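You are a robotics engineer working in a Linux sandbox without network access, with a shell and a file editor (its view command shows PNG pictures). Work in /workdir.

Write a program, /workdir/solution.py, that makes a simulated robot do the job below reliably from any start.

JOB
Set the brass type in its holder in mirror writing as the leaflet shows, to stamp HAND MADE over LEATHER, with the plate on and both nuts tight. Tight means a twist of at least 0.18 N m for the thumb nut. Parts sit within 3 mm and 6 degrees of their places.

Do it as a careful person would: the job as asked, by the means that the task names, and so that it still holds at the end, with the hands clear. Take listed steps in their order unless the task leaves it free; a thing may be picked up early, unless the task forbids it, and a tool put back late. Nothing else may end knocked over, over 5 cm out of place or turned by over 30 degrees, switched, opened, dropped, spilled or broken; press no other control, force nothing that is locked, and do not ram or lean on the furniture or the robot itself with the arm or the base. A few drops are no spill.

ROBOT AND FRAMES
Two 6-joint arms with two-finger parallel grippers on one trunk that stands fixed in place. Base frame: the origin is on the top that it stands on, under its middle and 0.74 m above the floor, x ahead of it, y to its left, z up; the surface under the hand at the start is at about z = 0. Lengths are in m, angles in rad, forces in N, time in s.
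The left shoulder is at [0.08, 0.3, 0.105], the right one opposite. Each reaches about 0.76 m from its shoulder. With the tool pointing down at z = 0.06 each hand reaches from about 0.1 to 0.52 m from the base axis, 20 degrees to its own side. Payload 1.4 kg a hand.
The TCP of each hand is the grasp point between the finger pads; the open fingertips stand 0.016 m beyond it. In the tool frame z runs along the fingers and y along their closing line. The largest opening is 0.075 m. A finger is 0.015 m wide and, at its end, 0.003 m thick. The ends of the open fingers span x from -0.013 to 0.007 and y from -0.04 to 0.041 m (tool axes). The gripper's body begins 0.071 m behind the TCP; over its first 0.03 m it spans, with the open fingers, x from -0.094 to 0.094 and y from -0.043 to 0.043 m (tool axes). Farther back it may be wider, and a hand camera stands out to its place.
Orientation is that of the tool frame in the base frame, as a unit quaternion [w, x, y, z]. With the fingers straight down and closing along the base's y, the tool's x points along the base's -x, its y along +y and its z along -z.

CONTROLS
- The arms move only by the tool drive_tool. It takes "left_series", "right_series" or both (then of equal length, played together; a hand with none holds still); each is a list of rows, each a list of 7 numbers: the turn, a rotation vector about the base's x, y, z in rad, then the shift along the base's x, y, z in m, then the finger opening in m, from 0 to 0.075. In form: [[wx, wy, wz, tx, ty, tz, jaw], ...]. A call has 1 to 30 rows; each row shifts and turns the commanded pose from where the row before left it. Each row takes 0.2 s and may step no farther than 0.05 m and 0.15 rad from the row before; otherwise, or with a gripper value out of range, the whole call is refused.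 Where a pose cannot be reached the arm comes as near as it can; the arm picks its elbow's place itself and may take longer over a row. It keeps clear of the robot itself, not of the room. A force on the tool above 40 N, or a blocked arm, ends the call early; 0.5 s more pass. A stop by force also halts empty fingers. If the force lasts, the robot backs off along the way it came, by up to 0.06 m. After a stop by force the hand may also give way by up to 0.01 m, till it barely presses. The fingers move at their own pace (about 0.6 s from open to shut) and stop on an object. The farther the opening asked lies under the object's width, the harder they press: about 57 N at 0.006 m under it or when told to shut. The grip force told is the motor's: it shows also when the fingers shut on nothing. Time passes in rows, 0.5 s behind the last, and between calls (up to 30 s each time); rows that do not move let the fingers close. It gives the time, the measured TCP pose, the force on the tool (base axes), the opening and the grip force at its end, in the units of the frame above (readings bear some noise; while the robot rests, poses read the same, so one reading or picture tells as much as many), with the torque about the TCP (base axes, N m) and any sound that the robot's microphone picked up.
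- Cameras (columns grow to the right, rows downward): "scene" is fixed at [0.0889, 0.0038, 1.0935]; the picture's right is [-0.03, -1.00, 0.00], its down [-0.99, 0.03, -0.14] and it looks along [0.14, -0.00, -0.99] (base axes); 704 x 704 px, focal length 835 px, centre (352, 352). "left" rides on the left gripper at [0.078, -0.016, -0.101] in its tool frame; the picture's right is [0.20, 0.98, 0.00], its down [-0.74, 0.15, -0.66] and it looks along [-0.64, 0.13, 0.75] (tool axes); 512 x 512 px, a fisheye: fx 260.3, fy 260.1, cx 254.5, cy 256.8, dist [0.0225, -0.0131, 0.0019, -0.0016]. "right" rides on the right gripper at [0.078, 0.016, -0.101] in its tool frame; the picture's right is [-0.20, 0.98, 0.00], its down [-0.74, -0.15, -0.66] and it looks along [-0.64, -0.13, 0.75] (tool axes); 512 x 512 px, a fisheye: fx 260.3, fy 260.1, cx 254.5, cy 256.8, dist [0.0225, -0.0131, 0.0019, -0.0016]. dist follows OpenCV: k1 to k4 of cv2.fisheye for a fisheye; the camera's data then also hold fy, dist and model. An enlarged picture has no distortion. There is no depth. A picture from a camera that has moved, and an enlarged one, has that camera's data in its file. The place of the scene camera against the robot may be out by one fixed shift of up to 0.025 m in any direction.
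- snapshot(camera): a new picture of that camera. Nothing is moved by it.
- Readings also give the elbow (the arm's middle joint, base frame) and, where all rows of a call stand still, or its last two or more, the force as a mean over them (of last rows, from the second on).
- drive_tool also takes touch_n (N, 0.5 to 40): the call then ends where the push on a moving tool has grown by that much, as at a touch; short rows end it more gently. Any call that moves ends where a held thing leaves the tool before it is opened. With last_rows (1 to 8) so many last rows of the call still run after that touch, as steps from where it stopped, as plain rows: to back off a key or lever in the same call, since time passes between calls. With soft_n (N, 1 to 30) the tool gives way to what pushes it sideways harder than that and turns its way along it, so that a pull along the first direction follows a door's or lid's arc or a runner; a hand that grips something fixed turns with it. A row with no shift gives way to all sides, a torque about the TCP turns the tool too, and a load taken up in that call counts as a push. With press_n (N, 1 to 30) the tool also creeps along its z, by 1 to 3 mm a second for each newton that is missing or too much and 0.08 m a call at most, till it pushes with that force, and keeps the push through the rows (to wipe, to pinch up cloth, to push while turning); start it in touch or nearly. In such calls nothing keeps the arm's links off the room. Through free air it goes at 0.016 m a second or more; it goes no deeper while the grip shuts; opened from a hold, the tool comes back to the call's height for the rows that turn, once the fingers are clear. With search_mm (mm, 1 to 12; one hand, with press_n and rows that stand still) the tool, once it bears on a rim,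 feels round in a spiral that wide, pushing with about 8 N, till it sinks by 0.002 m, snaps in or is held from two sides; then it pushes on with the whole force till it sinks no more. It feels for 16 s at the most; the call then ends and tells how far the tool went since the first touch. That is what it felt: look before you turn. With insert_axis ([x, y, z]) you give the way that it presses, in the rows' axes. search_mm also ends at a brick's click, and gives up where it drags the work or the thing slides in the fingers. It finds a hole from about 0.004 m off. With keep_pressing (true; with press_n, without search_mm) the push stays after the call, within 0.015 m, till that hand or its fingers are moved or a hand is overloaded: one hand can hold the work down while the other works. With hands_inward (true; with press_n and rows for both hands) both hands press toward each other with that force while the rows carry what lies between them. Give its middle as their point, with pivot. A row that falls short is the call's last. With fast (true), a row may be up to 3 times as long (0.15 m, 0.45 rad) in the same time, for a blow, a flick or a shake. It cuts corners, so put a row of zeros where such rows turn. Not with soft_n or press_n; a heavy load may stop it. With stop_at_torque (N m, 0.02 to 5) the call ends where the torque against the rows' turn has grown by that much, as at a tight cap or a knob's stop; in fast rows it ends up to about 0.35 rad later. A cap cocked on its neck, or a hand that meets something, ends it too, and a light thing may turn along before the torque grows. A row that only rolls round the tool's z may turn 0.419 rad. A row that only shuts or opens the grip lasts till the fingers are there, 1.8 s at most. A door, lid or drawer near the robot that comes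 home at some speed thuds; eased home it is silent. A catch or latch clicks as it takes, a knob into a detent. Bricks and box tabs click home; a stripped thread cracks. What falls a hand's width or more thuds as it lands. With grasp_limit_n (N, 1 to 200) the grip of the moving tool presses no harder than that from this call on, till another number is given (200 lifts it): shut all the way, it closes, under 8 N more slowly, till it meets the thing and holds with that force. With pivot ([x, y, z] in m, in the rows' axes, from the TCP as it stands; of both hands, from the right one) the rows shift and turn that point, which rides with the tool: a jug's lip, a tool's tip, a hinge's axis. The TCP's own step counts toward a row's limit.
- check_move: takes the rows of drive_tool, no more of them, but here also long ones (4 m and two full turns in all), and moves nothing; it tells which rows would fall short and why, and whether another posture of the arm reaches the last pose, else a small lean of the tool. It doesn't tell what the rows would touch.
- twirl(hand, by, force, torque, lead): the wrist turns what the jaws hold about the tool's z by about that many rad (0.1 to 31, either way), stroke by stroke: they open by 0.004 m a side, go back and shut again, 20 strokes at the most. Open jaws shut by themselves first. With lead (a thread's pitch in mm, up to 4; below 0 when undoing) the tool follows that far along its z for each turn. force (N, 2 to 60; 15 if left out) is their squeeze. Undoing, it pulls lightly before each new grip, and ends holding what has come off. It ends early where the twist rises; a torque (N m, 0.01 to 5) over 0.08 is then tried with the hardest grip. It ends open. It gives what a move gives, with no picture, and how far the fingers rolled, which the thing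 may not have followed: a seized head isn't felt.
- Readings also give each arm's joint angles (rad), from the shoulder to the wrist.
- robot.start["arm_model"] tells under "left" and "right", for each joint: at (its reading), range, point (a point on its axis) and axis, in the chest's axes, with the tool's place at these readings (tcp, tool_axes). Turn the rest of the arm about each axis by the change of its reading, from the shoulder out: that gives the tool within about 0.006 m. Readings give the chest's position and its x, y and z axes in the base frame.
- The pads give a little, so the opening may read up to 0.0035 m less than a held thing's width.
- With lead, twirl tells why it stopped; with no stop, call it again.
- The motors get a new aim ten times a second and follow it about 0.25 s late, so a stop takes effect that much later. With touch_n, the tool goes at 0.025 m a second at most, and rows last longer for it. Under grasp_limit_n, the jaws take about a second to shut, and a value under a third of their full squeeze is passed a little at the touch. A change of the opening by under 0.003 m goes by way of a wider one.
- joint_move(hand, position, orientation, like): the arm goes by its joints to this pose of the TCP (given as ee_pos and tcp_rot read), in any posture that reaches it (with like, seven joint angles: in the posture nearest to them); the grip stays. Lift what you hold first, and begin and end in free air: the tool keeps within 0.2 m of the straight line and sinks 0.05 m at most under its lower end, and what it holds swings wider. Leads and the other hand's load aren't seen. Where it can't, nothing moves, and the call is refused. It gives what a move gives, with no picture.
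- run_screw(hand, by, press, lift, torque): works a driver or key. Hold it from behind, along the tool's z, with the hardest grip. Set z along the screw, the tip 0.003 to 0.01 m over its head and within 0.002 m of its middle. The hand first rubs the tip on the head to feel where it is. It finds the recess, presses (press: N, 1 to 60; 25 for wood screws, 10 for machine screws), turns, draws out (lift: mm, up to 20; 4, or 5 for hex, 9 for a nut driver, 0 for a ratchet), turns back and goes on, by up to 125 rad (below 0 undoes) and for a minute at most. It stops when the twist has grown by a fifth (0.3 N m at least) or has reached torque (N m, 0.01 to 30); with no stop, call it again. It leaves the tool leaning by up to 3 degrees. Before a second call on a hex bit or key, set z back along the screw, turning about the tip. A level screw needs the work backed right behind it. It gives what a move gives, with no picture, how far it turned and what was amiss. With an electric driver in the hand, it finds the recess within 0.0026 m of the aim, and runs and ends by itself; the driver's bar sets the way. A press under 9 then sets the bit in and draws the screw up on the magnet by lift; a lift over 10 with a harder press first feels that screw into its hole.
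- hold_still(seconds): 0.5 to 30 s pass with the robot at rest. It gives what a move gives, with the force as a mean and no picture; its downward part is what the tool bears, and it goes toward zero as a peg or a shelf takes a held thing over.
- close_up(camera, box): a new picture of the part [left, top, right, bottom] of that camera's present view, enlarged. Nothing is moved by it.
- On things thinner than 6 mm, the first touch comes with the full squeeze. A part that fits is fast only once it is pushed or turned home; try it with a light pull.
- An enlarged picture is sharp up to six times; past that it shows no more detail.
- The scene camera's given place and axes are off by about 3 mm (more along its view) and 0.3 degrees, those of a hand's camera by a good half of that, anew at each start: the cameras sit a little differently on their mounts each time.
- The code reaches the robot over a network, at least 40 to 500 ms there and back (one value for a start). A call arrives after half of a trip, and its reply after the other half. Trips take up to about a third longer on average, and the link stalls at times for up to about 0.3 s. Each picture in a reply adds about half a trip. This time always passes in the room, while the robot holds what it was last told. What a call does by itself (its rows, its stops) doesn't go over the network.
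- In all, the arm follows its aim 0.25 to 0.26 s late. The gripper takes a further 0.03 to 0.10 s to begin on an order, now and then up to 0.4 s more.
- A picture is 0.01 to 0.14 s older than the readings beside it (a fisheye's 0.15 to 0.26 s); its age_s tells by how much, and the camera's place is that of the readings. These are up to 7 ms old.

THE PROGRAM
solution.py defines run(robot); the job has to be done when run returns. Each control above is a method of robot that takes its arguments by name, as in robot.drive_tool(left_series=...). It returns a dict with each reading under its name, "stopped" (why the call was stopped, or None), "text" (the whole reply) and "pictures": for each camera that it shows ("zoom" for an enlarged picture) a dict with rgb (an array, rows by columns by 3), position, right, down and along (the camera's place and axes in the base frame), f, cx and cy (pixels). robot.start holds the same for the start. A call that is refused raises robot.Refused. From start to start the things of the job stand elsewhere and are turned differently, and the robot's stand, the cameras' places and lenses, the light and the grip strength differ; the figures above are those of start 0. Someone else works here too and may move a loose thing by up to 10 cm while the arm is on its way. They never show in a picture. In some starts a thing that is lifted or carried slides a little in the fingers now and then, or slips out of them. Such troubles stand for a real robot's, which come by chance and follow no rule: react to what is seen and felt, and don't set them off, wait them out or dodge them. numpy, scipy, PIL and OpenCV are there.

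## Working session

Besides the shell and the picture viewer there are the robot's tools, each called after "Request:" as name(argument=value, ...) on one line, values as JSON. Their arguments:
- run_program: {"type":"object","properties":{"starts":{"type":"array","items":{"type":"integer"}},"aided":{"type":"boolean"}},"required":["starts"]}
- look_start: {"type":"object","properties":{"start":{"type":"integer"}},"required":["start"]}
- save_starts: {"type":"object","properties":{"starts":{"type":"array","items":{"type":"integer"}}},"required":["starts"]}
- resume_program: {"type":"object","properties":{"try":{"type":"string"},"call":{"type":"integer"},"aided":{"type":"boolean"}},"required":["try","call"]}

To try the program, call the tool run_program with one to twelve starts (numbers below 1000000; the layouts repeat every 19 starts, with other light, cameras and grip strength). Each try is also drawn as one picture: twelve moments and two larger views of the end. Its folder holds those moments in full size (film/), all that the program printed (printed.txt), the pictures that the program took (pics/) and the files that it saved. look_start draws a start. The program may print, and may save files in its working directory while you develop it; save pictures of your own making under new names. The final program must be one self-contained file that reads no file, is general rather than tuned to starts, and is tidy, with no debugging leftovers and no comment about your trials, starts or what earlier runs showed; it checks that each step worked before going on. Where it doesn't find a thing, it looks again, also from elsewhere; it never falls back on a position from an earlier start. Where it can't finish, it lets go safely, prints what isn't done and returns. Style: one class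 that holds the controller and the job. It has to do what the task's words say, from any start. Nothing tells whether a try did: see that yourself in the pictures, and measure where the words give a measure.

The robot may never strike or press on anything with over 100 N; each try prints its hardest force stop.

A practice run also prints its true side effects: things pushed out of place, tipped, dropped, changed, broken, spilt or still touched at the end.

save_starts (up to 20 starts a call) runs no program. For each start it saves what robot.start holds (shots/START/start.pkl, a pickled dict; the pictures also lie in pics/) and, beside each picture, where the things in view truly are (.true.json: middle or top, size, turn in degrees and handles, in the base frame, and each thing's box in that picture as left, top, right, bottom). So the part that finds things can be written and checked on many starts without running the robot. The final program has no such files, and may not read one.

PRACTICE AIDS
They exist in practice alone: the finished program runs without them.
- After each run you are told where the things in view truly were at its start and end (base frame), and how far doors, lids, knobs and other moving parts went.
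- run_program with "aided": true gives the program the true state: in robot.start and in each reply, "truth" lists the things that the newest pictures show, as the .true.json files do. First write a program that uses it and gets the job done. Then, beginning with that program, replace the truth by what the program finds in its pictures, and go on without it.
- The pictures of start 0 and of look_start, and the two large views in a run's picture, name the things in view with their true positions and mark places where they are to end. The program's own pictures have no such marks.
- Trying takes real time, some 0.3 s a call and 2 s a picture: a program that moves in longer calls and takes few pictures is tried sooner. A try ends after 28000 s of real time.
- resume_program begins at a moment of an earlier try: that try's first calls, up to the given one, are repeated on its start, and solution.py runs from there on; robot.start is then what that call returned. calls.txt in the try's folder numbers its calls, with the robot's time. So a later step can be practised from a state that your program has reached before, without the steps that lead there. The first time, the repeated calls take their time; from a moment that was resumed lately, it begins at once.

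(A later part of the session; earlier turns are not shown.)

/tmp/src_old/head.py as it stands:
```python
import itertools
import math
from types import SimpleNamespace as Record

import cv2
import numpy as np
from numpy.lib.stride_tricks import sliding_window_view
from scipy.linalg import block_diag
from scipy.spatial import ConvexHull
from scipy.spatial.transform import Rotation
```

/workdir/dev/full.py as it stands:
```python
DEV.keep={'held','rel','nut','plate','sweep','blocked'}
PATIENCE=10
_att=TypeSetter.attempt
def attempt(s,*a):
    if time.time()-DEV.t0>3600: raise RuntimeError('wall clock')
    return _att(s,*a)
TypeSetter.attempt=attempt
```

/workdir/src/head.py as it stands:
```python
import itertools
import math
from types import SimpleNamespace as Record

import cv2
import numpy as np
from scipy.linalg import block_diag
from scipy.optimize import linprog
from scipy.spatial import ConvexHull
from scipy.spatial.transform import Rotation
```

View /tmp/m.png

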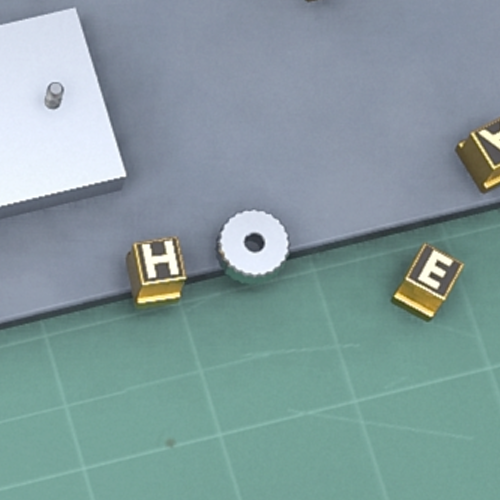

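Request:
run_program(starts=[19,20,21,24,26,32,34])

```text
start 19: the program ran to its end; ended at 146 s after 44 calls; force stops 0; side effects: none; picture: runs/024_start19/film.png
truly, at the start (base frame, m): type holder middle [0.305, -0.095, 0.027], turned -90.0 degrees; letter h type middle [0.206, -0.302, 0.009], turned -84.0 degrees; letter a type middle [0.423, -0.41, 0.025], turned 125.0 degrees; letter n type middle [0.219, -0.185, 0.013], turned -98.0 degrees; letter d type middle [0.189, 0.197, 0.013], turned 55.0 degrees; letter m type middle [0.208, -0.219, 0.013], turned -113.0 degrees; letter a type middle [0.375, 0.244, 0.025], turned 95.0 degrees; letter d type middle [0.293, 0.236, 0.025], turned 101.0 degrees; letter e type middle [0.372, 0.019, 0.025], turned -70.0 degrees; diamond type middle [0.502, 0.209, 0.013], turned 98.0 degrees; letter l type middle [0.518, -0.022, 0.008], turned -137.0 degrees; letter e type middle [0.2, -0.34, 0.013], turned -3.0 degrees; letter a type middle [0.183, 0.001, 0.013], turned -1.0 degrees; letter t type middle [0.369, -0.03, 0.025], turned -155.0 degrees; letter e type middle [0.373, -0.071, 0.025], turned -125.0 degrees; letter r type middle [0.498, 0.142, 0.013], turned -67.0 degrees
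truly, at the end (base frame, m): type holder middle [0.305, -0.095, 0.027], turned -90.0 degrees; letter h type middle [0.206, -0.302, 0.009], turned -84.0 degrees; letter a type middle [0.423, -0.41, 0.025], turned 125.0 degrees; letter n type middle [0.219, -0.185, 0.013], turned -98.0 degrees; letter d type middle [0.189, 0.197, 0.013], turned 55.0 degrees; letter m type middle [0.208, -0.219, 0.013], turned -113.0 degrees; letter a type middle [0.375, 0.244, 0.025], turned 95.0 degrees; letter d type middle [0.293, 0.236, 0.025], turned 101.0 degrees; letter e type middle [0.372, 0.019, 0.025], turned -70.0 degrees; diamond type middle [0.502, 0.209, 0.013], turned 98.0 degrees; letter l type middle [0.518, -0.022, 0.008], turned -137.0 degrees; letter e type middle [0.2, -0.34, 0.013], turned -3.0 degrees; letter a type middle [0.183, 0.001, 0.013], turned -1.0 degrees; letter t type middle [0.369, -0.03, 0.025], turned -155.0 degrees; letter h type middle [0.513, -0.407, 0.008], turned -61.0 degrees; letter e type middle [0.373, -0.071, 0.025], turned -125.0 degrees
CRASH ~~~~~~~~~^^^^^^
  File "solution.py", line 1838, in take
    self.relocate(arm, part)
    ~~~~~~~~~~~~~^^^^^^^^^^^
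  File "solution.py", line 1562, in relocate
    note("relocate", part.letter, getattr(fit, "letter", 0), "score %.2f" % fit.score, (twist_of(inv(before) @ fit.pose) * MMDEG).round(1) if fit.score > 0 else "", "ASKEW" * part.askew)
                                                                                                                                                                     ~~~~~~~~^~~~~~~~~~~~
TypeError: can't multiply sequence by non-int of type 'numpy.bool'

start 20: the program ran to its end; ended at 128 s after 41 calls; force stops 0; side effects: none; picture: runs/024_start20/film.png
truly, at the start (base frame, m): type holder middle [0.255, 0.055, 0.027], turned -90.0 degrees; letter h type middle [0.356, -0.11, 0.025], turned 149.0 degrees; letter a type middle [0.355, -0.277, 0.025], turned 28.0 degrees; letter n type middle [0.47, 0.367, 0.008], turned 13.0 degrees; letter d type middle [0.262, 0.229, 0.025], turned 63.0 degrees; letter m type middle [0.313, 0.441, 0.013], turned 59.0 degrees; letter a type middle [0.39, 0.308, 0.025], turned -96.0 degrees; letter d type middle [0.378, 0.439, 0.009], turned 38.0 degrees; letter e type middle [0.152, 0.095, 0.009], turned 75.0 degrees; diamond type middle [0.456, 0.184, 0.013], turned -78.0 degrees; letter l type middle [0.447, -0.098, 0.013], turned -153.0 degrees; letter e type middle [0.16, 0.007, 0.008], turned -162.0 degrees; letter a type middle [0.221, -0.189, 0.025], turned -168.0 degrees; letter t type middle [0.212, -0.222, 0.025], turned -99.0 degrees; letter h type middle [0.159, -0.051, 0.008], turned 145.0 degrees; letter e type middle [0.463, -0.24, 0.013], turned -153.0 degrees
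truly, at the end (base frame, m): type holder middle [0.255, 0.055, 0.027], turned -90.0 degrees; letter h type middle [0.356, -0.11, 0.025], turned 149.0 degrees; letter a type middle [0.355, -0.277, 0.025], turned 28.0 degrees; letter n type middle [0.47, 0.367, 0.008], turned 13.0 degrees; letter d type middle [0.262, 0.229, 0.025], turned 63.0 degrees; letter m type middle [0.313, 0.441, 0.013], turned 59.0 degrees; letter a type middle [0.39, 0.308, 0.025], turned -96.0 degrees; letter d type middle [0.378, 0.439, 0.009], turned 38.0 degrees; letter e type middle [0.152, 0.095, 0.009], turned 75.0 degrees; diamond type middle [0.456, 0.184, 0.013], turned -78.0 degrees; letter l type middle [0.447, -0.098, 0.013], turned -153.0 degrees; letter e type middle [0.16, 0.007, 0.008], turned -162.0 degrees; letter a type middle [0.221, -0.189, 0.025], turned -168.0 degrees; letter t type middle [0.212, -0.222, 0.025], turned -99.0 degrees; letter h type middle [0.159, -0.051, 0.008], turned 145.0 degrees; letter e type middle [0.463, -0.24, 0.013], turned -153.0 degrees
CRASH ~~~~~~~~~^^^^^^
  File "solution.py", line 1838, in take
    self.relocate(arm, part)
    ~~~~~~~~~~~~~^^^^^^^^^^^
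  File "solution.py", line 1562, in relocate
    note("relocate", part.letter, getattr(fit, "letter", 0), "score %.2f" % fit.score, (twist_of(inv(before) @ fit.pose) * MMDEG).round(1) if fit.score > 0 else "", "ASKEW" * part.askew)
                                                                                                                                                                     ~~~~~~~~^~~~~~~~~~~~
TypeError: can't multiply sequence by non-int of type 'numpy.bool'

start 21: the program ran to its end; ended at 145 s after 44 calls; force stops 0; side effects: none; picture: runs/024_start21/film.png
truly, at the start (base frame, m): type holder middle [0.305, 0.005, 0.027], turned -90.0 degrees; letter h type middle [0.262, -0.278, 0.025], turned 162.0 degrees; letter a type middle [0.242, -0.068, 0.025], turned -29.0 degrees; letter n type middle [0.51, 0.067, 0.009], turned 114.0 degrees; letter d type middle [0.446, 0.263, 0.025], turned -12.0 degrees; letter m type middle [0.42, 0.374, 0.013], turned -166.0 degrees; letter a type middle [0.223, 0.221, 0.009], turned -158.0 degrees; letter d type middle [0.523, 0.304, 0.008], turned -165.0 degrees; letter e type middle [0.185, 0.15, 0.013], turned -175.0 degrees; diamond type middle [0.214, 0.331, 0.013], turned -107.0 degrees; letter l type middle [0.447, -0.196, 0.025], turned 131.0 degrees; letter e type middle [0.215, -0.195, 0.013], turned -19.0 degrees; letter a type middle [0.204, -0.238, 0.013], turned -177.0 degrees; letter t type middle [0.506, -0.228, 0.013], turned -109.0 degrees; letter h type middle [0.345, -0.369, 0.013], turned 36.0 degrees; letter e type middle [0.187, -0.125, 0.013], turned 77.0 degrees
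truly, at the end (base frame, m): type holder middle [0.305, 0.005, 0.027], turned -90.0 degrees; letter h type middle [0.262, -0.278, 0.025], turned 162.0 degrees; letter a type middle [0.242, -0.068, 0.025], turned -29.0 degrees; letter n type middle [0.51, 0.067, 0.009], turned 114.0 degrees; letter d type middle [0.446, 0.263, 0.025], turned -12.0 degrees; letter m type middle [0.42, 0.374, 0.013], turned -166.0 degrees; letter a type middle [0.223, 0.221, 0.009], turned -158.0 degrees; letter d type middle [0.523, 0.304, 0.008], turned -165.0 degrees; letter e type middle [0.185, 0.15, 0.013], turned -175.0 degrees; diamond type middle [0.214, 0.331, 0.013], turned -107.0 degrees; letter l type middle [0.447, -0.196, 0.025], turned 131.0 degrees; letter e type middle [0.215, -0.195, 0.013], turned -19.0 degrees; letter a type middle [0.204, -0.238, 0.013], turned -177.0 degrees; letter t type middle [0.506, -0.228, 0.013], turned -109.0 degrees; letter h type middle [0.345, -0.369, 0.013], turned 36.0 degrees; letter e type middle [0.187, -0.125, 0.013], turned 77.0 degrees
CRASH ~~~~~~~~~^^^^^^
  File "solution.py", line 1838, in take
    self.relocate(arm, part)
    ~~~~~~~~~~~~~^^^^^^^^^^^
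  File "solution.py", line 1562, in relocate
    note("relocate", part.letter, getattr(fit, "letter", 0), "score %.2f" % fit.score, (twist_of(inv(before) @ fit.pose) * MMDEG).round(1) if fit.score > 0 else "", "ASKEW" * part.askew)
                                                                                                                                                                     ~~~~~~~~^~~~~~~~~~~~
TypeError: can't multiply sequence by non-int of type 'numpy.bool'

start 24: the program ran to its end; ended at 158 s after 43 calls; force stops 0; side effects: none; picture: runs/024_start24/film.png
truly, at the start (base frame, m): type holder middle [0.305, -0.045, 0.027], turned -90.0 degrees; letter h type middle [0.474, -0.375, 0.025], turned 83.0 degrees; letter a type middle [0.206, -0.213, 0.009], turned -62.0 degrees; letter n type middle [0.419, 0.187, 0.025], turned 116.0 degrees; letter d type middle [0.246, 0.028, 0.025], turned -59.0 degrees; letter m type middle [0.504, -0.127, 0.013], turned 98.0 degrees; letter a type middle [0.399, 0.285, 0.025], turned 38.0 degrees; letter d type middle [0.48, 0.22, 0.025], turned -121.0 degrees; letter e type middle [0.365, -0.126, 0.025], turned -86.0 degrees; diamond type middle [0.188, 0.182, 0.013], turned 88.0 degrees; letter l type middle [0.267, -0.261, 0.025], turned -53.0 degrees; letter e type middle [0.439, -0.342, 0.025], turned 7.0 degrees; letter a type middle [0.365, 0.083, 0.025], turned -145.0 degrees; letter t type middle [0.497, -0.072, 0.013], turned -105.0 degrees; letter h type middle [0.273, -0.356, 0.025], turned -7.0 degrees; letter e type middle [0.224, -0.256, 0.013], turned 10.0 degrees
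truly, at the end (base frame, m): type holder middle [0.305, -0.045, 0.027], turned -90.0 degrees; letter h type middle [0.474, -0.375, 0.025], turned 83.0 degrees; letter a type middle [0.206, -0.213, 0.009], turned -62.0 degrees; letter n type middle [0.419, 0.187, 0.025], turned 116.0 degrees; letter d type middle [0.246, 0.028, 0.025], turned -59.0 degrees; letter m type middle [0.504, -0.127, 0.013], turned 98.0 degrees; letter a type middle [0.399, 0.285, 0.025], turned 38.0 degrees; letter d type middle [0.48, 0.22, 0.025], turned -121.0 degrees; letter e type middle [0.365, -0.126, 0.025], turned -86.0 degrees; diamond type middle [0.188, 0.182, 0.013], turned 88.0 degrees; letter e type middle [0.439, -0.342, 0.025], turned 7.0 degrees; letter a type middle [0.365, 0.083, 0.025], turned -145.0 degrees; letter t type middle [0.497, -0.072, 0.013], turned -105.0 degrees; letter e type middle [0.224, -0.256, 0.013], turned 10.0 degrees; letter r type middle [0.212, -0.01, 0.013], turned -71.0 degrees; diamond type middle [0.18, 0.123, 0.013], turned 3.0 degrees
CRASH ~~~~~~~~~^^^^^^
  File "solution.py", line 1838, in take
    self.relocate(arm, part)
    ~~~~~~~~~~~~~^^^^^^^^^^^
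  File "solution.py", line 1562, in relocate
    note("relocate", part.letter, getattr(fit, "letter", 0), "score %.2f" % fit.score, (twist_of(inv(before) @ fit.pose) * MMDEG).round(1) if fit.score > 0 else "", "ASKEW" * part.askew)
                                                                                                                                                                     ~~~~~~~~^~~~~~~~~~~~
TypeError: can't multiply sequence by non-int of type 'numpy.bool'

start 26: the program ran to its end; ended at 225 s after 55 calls; force stops 0; side effects: none; picture: runs/024_start26/film.png
truly, at the start (base frame, m): type holder middle [0.218, -0.051, 0.025], turned 71.0 degrees; letter h type middle [0.221, -0.23, 0.013], turned -147.0 degrees; letter a type middle [0.518, -0.114, 0.008], turned 37.0 degrees; letter n type middle [0.332, 0.134, 0.025], turned 180.0 degrees; letter d type middle [0.246, 0.347, 0.025], turned 66.0 degrees; letter m type middle [0.519, 0.255, 0.013], turned 123.0 degrees; letter a type middle [0.364, 0.351, 0.025], turned 177.0 degrees; letter d type middle [0.365, 0.136, 0.025], turned -85.0 degrees; letter e type middle [0.357, 0.269, 0.025], turned 97.0 degrees; diamond type middle [0.217, 0.297, 0.013], turned 27.0 degrees; letter l type middle [0.279, -0.268, 0.025], turned -14.0 degrees; letter e type middle [0.433, -0.236, 0.025], turned -62.0 degrees; letter a type middle [0.394, -0.326, 0.025], turned -41.0 degrees; letter t type middle [0.38, 0.07, 0.025], turned 65.0 degrees; letter h type middle [0.185, -0.296, 0.013], turned 42.0 degrees; letter e type middle [0.198, -0.275, 0.009], turned 75.0 degrees
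truly, at the end (base frame, m): type holder middle [0.218, -0.051, 0.025], turned 71.0 degrees; letter h type middle [0.221, -0.23, 0.013], turned -147.0 degrees; letter a type middle [0.518, -0.114, 0.008], turned 37.0 degrees; letter n type middle [0.332, 0.134, 0.025], turned 180.0 degrees; letter d type middle [0.246, 0.347, 0.025], turned 66.0 degrees; letter m type middle [0.519, 0.255, 0.013], turned 123.0 degrees; letter a type middle [0.364, 0.351, 0.025], turned 177.0 degrees; letter d type middle [0.365, 0.136, 0.025], turned -85.0 degrees; letter e type middle [0.357, 0.269, 0.025], turned 97.0 degrees; diamond type middle [0.217, 0.297, 0.013], turned 27.0 degrees; letter l type middle [0.279, -0.268, 0.025], turned -14.0 degrees; letter e type middle [0.433, -0.236, 0.025], turned -62.0 degrees; letter a type middle [0.394, -0.326, 0.025], turned -41.0 degrees; letter t type middle [0.38, 0.07, 0.025], turned 65.0 degrees; letter h type middle [0.185, -0.296, 0.013], turned 42.0 degrees; letter e type middle [0.198, -0.275, 0.009], turned 75.0 degrees
CRASH ~~~~~~~~~^^^^^^
  File "solution.py", line 1838, in take
    self.relocate(arm, part)
    ~~~~~~~~~~~~~^^^^^^^^^^^
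  File "solution.py", line 1562, in relocate
    note("relocate", part.letter, getattr(fit, "letter", 0), "score %.2f" % fit.score, (twist_of(inv(before) @ fit.pose) * MMDEG).round(1) if fit.score > 0 else "", "ASKEW" * part.askew)
                                                                                                                                                                     ~~~~~~~~^~~~~~~~~~~~
TypeError: can't multiply sequence by non-int of type 'numpy.bool'

start 32: the program ran to its end; ended at 140 s after 44 calls; force stops 0; side effects: none; picture: runs/024_start32/film.png
truly, at the start (base frame, m): type holder middle [0.189, 0.029, 0.024], turned -40.0 degrees; letter h type middle [0.28, -0.25, 0.025], turned -90.0 degrees; letter a type middle [0.279, -0.124, 0.025], turned 44.0 degrees; letter n type middle [0.365, -0.041, 0.025], turned -177.0 degrees; letter d type middle [0.485, 0.289, 0.025], turned -107.0 degrees; letter m type middle [0.525, 0.11, 0.008], turned 141.0 degrees; letter a type middle [0.397, 0.373, 0.008], turned -86.0 degrees; letter d type middle [0.358, 0.101, 0.025], turned 0.0 degrees; letter e type middle [0.447, 0.152, 0.025], turned -113.0 degrees; diamond type middle [0.278, 0.305, 0.025], turned 62.0 degrees; letter l type middle [0.446, -0.175, 0.025], turned -53.0 degrees; letter e type middle [0.384, -0.276, 0.025], turned -10.0 degrees; letter a type middle [0.355, -0.189, 0.025], turned -148.0 degrees; letter t type middle [0.439, -0.351, 0.025], turned -71.0 degrees; letter h type middle [0.192, -0.158, 0.013], turned 98.0 degrees; letter e type middle [0.265, -0.285, 0.025], turned 1.0 degrees
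truly, at the end (base frame, m): type holder middle [0.189, 0.029, 0.024], turned -40.0 degrees; letter h type middle [0.28, -0.25, 0.025], turned -90.0 degrees; letter a type middle [0.279, -0.124, 0.025], turned 44.0 degrees; letter n type middle [0.365, -0.041, 0.025], turned -177.0 degrees; letter d type middle [0.485, 0.289, 0.025], turned -107.0 degrees; letter m type middle [0.525, 0.11, 0.008], turned 141.0 degrees; letter a type middle [0.397, 0.373, 0.008], turned -86.0 degrees; letter d type middle [0.358, 0.101, 0.025], turned 0.0 degrees; letter e type middle [0.447, 0.152, 0.025], turned -113.0 degrees; diamond type middle [0.278, 0.305, 0.025], turned 62.0 degrees; letter l type middle [0.446, -0.175, 0.025], turned -53.0 degrees; letter e type middle [0.384, -0.276, 0.025], turned -10.0 degrees; letter a type middle [0.355, -0.189, 0.025], turned -148.0 degrees; letter t type middle [0.439, -0.351, 0.025], turned -71.0 degrees; letter h type middle [0.192, -0.158, 0.013], turned 98.0 degrees; letter e type middle [0.265, -0.285, 0.025], turned 1.0 degrees
CRASH ~~~~~~~~~^^^^^^
  File "solution.py", line 1838, in take
    self.relocate(arm, part)
    ~~~~~~~~~~~~~^^^^^^^^^^^
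  File "solution.py", line 1562, in relocate
    note("relocate", part.letter, getattr(fit, "letter", 0), "score %.2f" % fit.score, (twist_of(inv(before) @ fit.pose) * MMDEG).round(1) if fit.score > 0 else "", "ASKEW" * part.askew)
                                                                                                                                                                     ~~~~~~~~^~~~~~~~~~~~
TypeError: can't multiply sequence by non-int of type 'numpy.bool'

start 34: the program ran to its end; ended at 144 s after 44 calls; force stops 0; side effects: none; picture: runs/024_start34/film.png
truly, at the start (base frame, m): type holder middle [0.141, 0.055, 0.015], turned 92.0 degrees; letter h type middle [0.125, -0.181, 0.013], turned -123.0 degrees; letter a type middle [0.329, -0.191, 0.025], turned 171.0 degrees; letter n type middle [0.244, 0.262, 0.025], turned 159.0 degrees; letter d type middle [0.42, 0.272, 0.025], turned 142.0 degrees; letter m type middle [0.215, -0.161, 0.025], turned -155.0 degrees; letter a type middle [0.233, -0.061, 0.025], turned -177.0 degrees; letter d type middle [0.172, 0.279, 0.013], turned 74.0 degrees; letter e type middle [0.173, 0.23, 0.013], turned -102.0 degrees; diamond type middle [0.332, -0.083, 0.025], turned 160.0 degrees; letter l type middle [0.226, 0.08, 0.025], turned -54.0 degrees; letter e type middle [0.33, 0.063, 0.025], turned -53.0 degrees; letter a type middle [0.219, -0.391, 0.025], turned 114.0 degrees; letter t type middle [0.462, -0.331, 0.013], turned -94.0 degrees; letter h type middle [0.248, -0.217, 0.025], turned 137.0 degrees; letter e type middle [0.465, -0.251, 0.008], turned -16.0 degrees
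truly, at the end (base frame, m): type holder middle [0.141, 0.055, 0.015], turned 92.0 degrees; letter h type middle [0.125, -0.181, 0.013], turned -123.0 degrees; letter a type middle [0.329, -0.191, 0.025], turned 171.0 degrees; letter n type middle [0.244, 0.262, 0.025], turned 159.0 degrees; letter d type middle [0.42, 0.272, 0.025], turned 142.0 degrees; letter m type middle [0.215, -0.161, 0.025], turned -155.0 degrees; letter a type middle [0.233, -0.061, 0.025], turned -177.0 degrees; letter d type middle [0.172, 0.279, 0.013], turned 74.0 degrees; letter e type middle [0.173, 0.23, 0.013], turned -102.0 degrees; diamond type middle [0.332, -0.083, 0.025], turned 160.0 degrees; letter l type middle [0.226, 0.08, 0.025], turned -54.0 degrees; letter e type middle [0.33, 0.063, 0.025], turned -53.0 degrees; letter a type middle [0.219, -0.391, 0.025], turned 114.0 degrees; letter t type middle [0.462, -0.331, 0.013], turned -94.0 degrees; letter h type middle [0.248, -0.217, 0.025], turned 137.0 degrees; letter e type middle [0.465, -0.251, 0.008], turned -16.0 degrees
CRASH ~~~~~~~~~^^^^^^
  File "solution.py", line 1838, in take
    self.relocate(arm, part)
    ~~~~~~~~~~~~~^^^^^^^^^^^
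  File "solution.py", line 1562, in relocate
    note("relocate", part.letter, getattr(fit, "letter", 0), "score %.2f" % fit.score, (twist_of(inv(before) @ fit.pose) * MMDEG).round(1) if fit.score > 0 else "", "ASKEW" * part.askew)
                                                                                                                                                                     ~~~~~~~~^~~~~~~~~~~~
TypeError: can't multiply sequence by non-int of type 'numpy.bool'
```

```bash
cd /workdir; pkill -f mon.sh; sed -i 's/"ASKEW" \* part.askew/"ASKEW" * bool(part.askew)/' src/h_look.py; awk 'NR%3==1' /tmp/mon.txt | head -12; for s in 19 20 21 24 26 32 34; do echo "== $s"; grep -E "calibrated|TROUBLE|sweep|take|survey|holder \[" runs/024_start$s/log.txt | sed -E 's/survey (\[[^]]*\]).*/survey \1/; s/np.float64//g' | cut -c1-135; done
```

```text
14:27:10 n=1 used 335 0.63
14:28:40 n=29 used 1264 0.48
14:30:10 n=29 used 1505 3.89
14:31:41 n=29 used 1556 2.97
14:33:11 n=5 used 552 2.01
14:34:41 n=2 used 349 0.75
14:36:11 n=1 used 341 0.16
14:37:41 n=1 used 339 0.30
14:39:11 n=1 used 307 0.25
14:40:41 n=1 used 308 0.05
14:42:11 n=1 used 296 0.01
14:43:41 n=1 used 288 0.00
== 19
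12 5/40/10 holder [0.96, 0.5, 0.41, 0.48, 0.46, 0.45, 0.43, 0.42]
12 5/94/26 survey []
27 86/194/43 calibrated [1 1 1 1 1 1 1 1 1 1 1 1] [ 10.  12.  16.  -6. -36. -53.   3.  -5.  -0.   6.  17.   3.   6. -13.   2.  -1.   0.
42 138/272/57 calibrated [1 1 1 1 1 1 1 1 1 1 1 1] [  1.   8.   9.  20.   2.  13.  14.  -0.   2.  10.  14.  -2.  -8. -12.   5.   1.   1
42 138/274/58 take T right moves 1 cost 0.51 [ 0.373 -0.014  0.025] tool pitch 29 side -0 head -155
    in_order = self.attempt(self.step) if in_order else self.attempt(self.recover, self.survey)
    if (arm := self.take(plan)) is None:
  File "solution.py", line 1838, in take
== 20
12 5/52/11 holder [0.97, 0.97, 0.97, 0.32, 0.38, 0.3, 0.3, 0.32]
12 5/81/22 survey []
25 70/160/38 calibrated [1 1 1 1 1 1 1 1 1 1 1 1] [ -8.  -7.  14.  43.  32. -70.  14.   7.   7.   5.  -1.  -1.   5.  -1.  -5.  -1.   1.
39 120/230/53 calibrated [1 1 1 1 1 1 1 1 1 1 1 1] [-2.  9. -4. 49.  1. 50. -2.  1.  3.  5.  1. -4. -8. -9.  1.  1. -1. -1. -5.  1. -1.
39 120/232/54 take E right moves 1 cost 0.42 [ 0.459 -0.238  0.013] tool pitch 21 side -0 head -152
    in_order = self.attempt(self.step) if in_order else self.attempt(self.recover, self.survey)
    if (arm := self.take(plan)) is None:
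  File "solution.py", line 1838, in take
== 21
12 5/48/8 holder [0.95, 0.42, 0.34, 0.33, 0.33, 0.33, 0.3, 0.32]
12 5/81/22 survey []
26 75/163/37 calibrated [1 1 1 1 1 1 1 1 1 1 1 1] [  3.  18.  11.  30.  17. -45.   6.  -2.   3.   1.   6.  -2.   5. -18.   1.  -1.   0.
42 136/241/51 calibrated [1 1 1 1 1 1 1 1 1 1 1 1] [ 14.  14.  -5. -42. -27.  19.  10.   3.   4. -18.   8.   2.  -1.  -9.  -1.  -2.   1
42 136/244/52 take L right moves 1 cost 0.49 [ 0.44  -0.186  0.025] tool pitch 29 side -0 head 131
    in_order = self.attempt(self.step) if in_order else self.attempt(self.recover, self.survey)
    if (arm := self.take(plan)) is None:
  File "solution.py", line 1838, in take
== 24
12 5/52/13 holder [0.97, 0.56, 0.97, 0.42, 0.42, 0.42, 0.44, 0.43]
12 5/95/25 survey []
27 94/196/42 calibrated [1 1 1 1 1 1 1 1 1 1 1 1] [  8.   4.   6. -24. -48.  -6.  14.   2.  -1.  -0.  16.  -4.  11. -17.   4.   1.  -0.
41 148/271/55 calibrated [1 1 1 1 1 1 1 1 1 1 1 1] [  9.  16. -11. -25. -26.   8.  12.   5.   1.  -5.  10.  -1.  -5. -12.   2.  -1.  -0
41 148/273/56 take A right moves 1 cost 0.56 [0.366 0.095 0.024] tool pitch 29 side 0 head -146
    in_order = self.attempt(self.step) if in_order else self.attempt(self.recover, self.survey)
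    if (arm := self.take(plan)) is None:
  File "solution.py", line 1838, in take
== 26
12 5/57/14 holder [0.99, 0.44, 0.46, 0.99, 0.41, 0.45, 0.31, 0.48]
12 5/96/25 survey ['piece']
25 79/190/42 calibrated [1 1 1 1 1 1 1 1 1 1 1 1] [-1.  4.  3. 10. -6. 14. 13. -2.  2.  7. -1.  0.  1. -5. -3.  0.  1. -2. -2.  1.  0.]
40 138/269/55 calibrated [1 1 1 1 1 1 1 1 1 1 1] [ -4.  -4.   1.  12.  14.   9.   8.  -0.  -2.   7.  -7.  -3. -10.  -3.   1.  -0.   1. 
44 158/288/56 sweep [0.439 0.077] []
48 177/305/57 sweep [0.19  0.327] [('*', False, [0.206, 0.343, 0.013]), ('*', False, [0.221, 0.294, 0.013])]
50 183/312/59 sweep [ 0.513 -0.124] []
53 194/342/79 sweep [0.264 0.027] [('piece', True, [0.266, 0.01, 0.031])]
53 194/347/84 take piece right moves 3 cost 5.25 [0.266 0.01  0.031] tool pitch 21 side 12 head -114
    in_order = self.attempt(self.step) if in_order else self.attempt(self.recover, self.survey)
    if (arm := self.take(plan)) is None:
  File "solution.py", line 1838, in take
== 32
12 5/47/9 holder [0.43, 0.84, 0.46, 0.3, 0.31, 0.27, 0.27, 0.84]
12 5/85/23 survey []
26 78/174/41 calibrated [1 1 1 1 1 1 1 1 1 1] [  6.   0.  -1.  40. -36.  12.  11. -14.  -4.   2.  -3.  -6.   8.  -5.   1.   1.  -0.   1
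42 132/252/55 calibrated [1 1 1 1 1 1 1 1 1 1] [  4.  12.   4. -73.   3. -39.  11.  -0.   2. -20.  -9.   1.  -9. -14.  -7.  -0.   1.  -
42 132/253/56 take A right moves 1 cost 0.46 [ 0.348 -0.196  0.025] tool pitch 14 side -0 head -149
    in_order = self.attempt(self.step) if in_order else self.attempt(self.recover, self.survey)
    if (arm := self.take(plan)) is None:
  File "solution.py", line 1838, in take
== 34
12 5/42/11 holder [0.96, 0.96, 0.43, 0.27, 0.33, 0.5, 0.28, 0.34]
12 5/98/28 survey []
26 80/193/45 calibrated [1 1 1 1 1 1 1 1 1 1] [-15.   5.  -2. -23.  24. -22.  18.  13.  13. -22.  -7.  -1.   6. -13.   3.   1.   1.   1
42 136/273/58 calibrated [1 1 1 1 1 1 1 1] [  8.  15.   5. -40. -25. -42.  12.   1.   9. -26.  -6.   2.   5. -16.  -8.   0.   1.  -2.  
42 136/275/59 take H right moves 1 cost 0.43 [ 0.227 -0.224  0.024] tool pitch 21 side 1 head 136
    in_order = self.attempt(self.step) if in_order else self.attempt(self.recover, self.survey)
    if (arm := self.take(plan)) is None:
  File "solution.py", line 1838, in take
```

```bash
cd /workdir && sh tools/build.sh dev/full.py && wc -l src/*.py solution.py && cat dev/full.py && cat dev/notes.py && cat tools/build.sh
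```

```text
2180 solution.py
   220 src/a_geom.py
    85 src/b_parts.py
   206 src/c_vision.py
   101 src/d_arm.py
   284 src/e_find.py
   164 src/f_hand.py
   222 src/g_motion.py
   401 src/h_look.py
    12 src/head.py
   131 src/i_plan.py
   296 src/j_job.py
  2180 solution.py
  4302 total
DEV.keep={'held','rel','nut','plate','sweep','blocked'}
PATIENCE=12
_att=TypeSetter.attempt
def attempt(s,*a):
    if time.time()-DEV.t0>4800: raise RuntimeError('wall clock')
    return _att(s,*a)
TypeSetter.attempt=attempt


# ---- dev only
cv2.setNumThreads(1)
import time, os, pickle, traceback
MMDEG=np.array([1e3]*3+[180/np.pi]*3)
DEV=Record(t=0,n=0,t0=time.time(),robot=None,keep=set(),truth=None)
np.set_printoptions(suppress=True,linewidth=200)
def note(*a):
    with open('log.txt','a') as f: print('%d %.0f/%.0f/%.0f'%(DEV.n,DEV.t,time.time()-DEV.t0,time.process_time()),*a,file=f)
def tool_note(T): return 'pitch %.0f side %.0f head %.0f'%(np.degrees(math.atan2(-T[2,0],-T[2,2])),np.degrees(math.asin(T[2,1])),np.degrees(math.atan2(T[1,0],T[0,0])))
def shot(name,view,items):
    im=cv2.resize(np.ascontiguousarray(view.rgb[:,:,::-1]),None,fx=1.5,fy=1.5,interpolation=cv2.INTER_CUBIC)
    for (shape,T),col in zip(items,itertools.cycle([(0,0,255),(0,255,0)])):
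        P=seen_edges(view,shape,T)[0]
        for p in (pixels(view,apply(T,P))+.5)*1.5-.5 if len(P) else (): cv2.circle(im,tuple(np.round(p*8).astype(int)),9,col,-1,cv2.LINE_AA,3)
    cv2.imwrite('s%04d_%s.jpg'%(DEV.n,name),im,[1,85])
    if name in DEV.keep or name.endswith('bad'): pickle.dump(({k:v for k,v in vars(view).items() if k!='smooth'},[T for _,T in items]),open('v%04d_%s.pkl'%(DEV.n,name),'wb'))
class Spy:
    def __init__(s,r): s.r=r; s.start=r.start; s.Refused=r.Refused
    def __getattr__(s,k):
        def f(**kw):
            r=getattr(s.r,k)(**kw); DEV.n+=1; DEV.t=r.get('time_s',DEV.t); DEV.last=r
            with open('raw.pkl','ab') as fh: pickle.dump((DEV.n,k,kw,{a:b for a,b in r.items() if a not in('pictures','truth')}),fh)
            return r
        return f
def run(robot):
    if 'BLOB' in globals():
        job=TypeSetter.__new__(TypeSetter); job.robot=Spy(robot); job.arms=[Record(held=None),Record(held=None)]; job.random=np.random.default_rng(0); job.doubted=[]; job.shunned=[]; job.last_trouble=None; restore(job,BLOB)
    else: job=TypeSetter(Spy(robot))
    try: main(job)
    except Exception: note(traceback.format_exc()); print('CRASH',traceback.format_exc()[-600:])
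def main(job):
    if 'BLOB' in globals(): job.swing_aside=lambda:None; job.survey=lambda:job.__dict__.pop('survey')
    job.run()
def said(r): return ' | '.join(l for l in r['text'].split('\n') if not l.startswith(('left_','right_','time_s','chest')))[:500]
KINDS={k.name:k for k in (PIECE_KIND,NUT_KIND,PLATE_KIND)}
def pack(p): return p and {**{k:v for k,v in vars(p).items() if k!='view'},'kind':p.kind.name}
def unpack(d): return d and Record(**{'askew':False,'seen_close':False,**d,'kind':KINDS[d['kind']]})
def dump(job):
    d={k:v for k,v in vars(job).items() if k not in('robot','arms','parts','plate','random','swing_aside','survey')}
    d.update(parts=[pack(p) for p in job.parts],plate=pack(job.plate),arms=[{**vars(a),'held':None,'lens':changed(a.lens,rgb=None,smooth=None)} for a in job.arms],n=DEV.n)
    pickle.dump(d,open('state%04d.pkl'%DEV.n,'wb'))
def restore(job,blob):
    import base64
    d=pickle.loads(base64.b64decode(blob)); DEV.n=d.pop('n')
    for a,x in zip(job.arms,d.pop('arms')): vars(a).update(x)
    vars(job).update(d); job.parts=[unpack(p) for p in d['parts']]; job.plate=unpack(d['plate'])
_step=TypeSetter.step
def step(self): dump(self); _step(self)
TypeSetter.step=step
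#!/bin/sh
# build.sh [dev files...]: dev build;  build.sh final: the clean program
cd /workdir
if [ "$1" = final ]; then cat src/head.py src/[a-z]_*.py | grep -vE '^\s*(note|shot)\(' > solution.py
else cat src/head.py src/[a-z]_*.py dev/notes.py "$@" > solution.py; fi
python3 -c "import ast;ast.parse(open('/workdir/solution.py').read())" && wc -l solution.py
```

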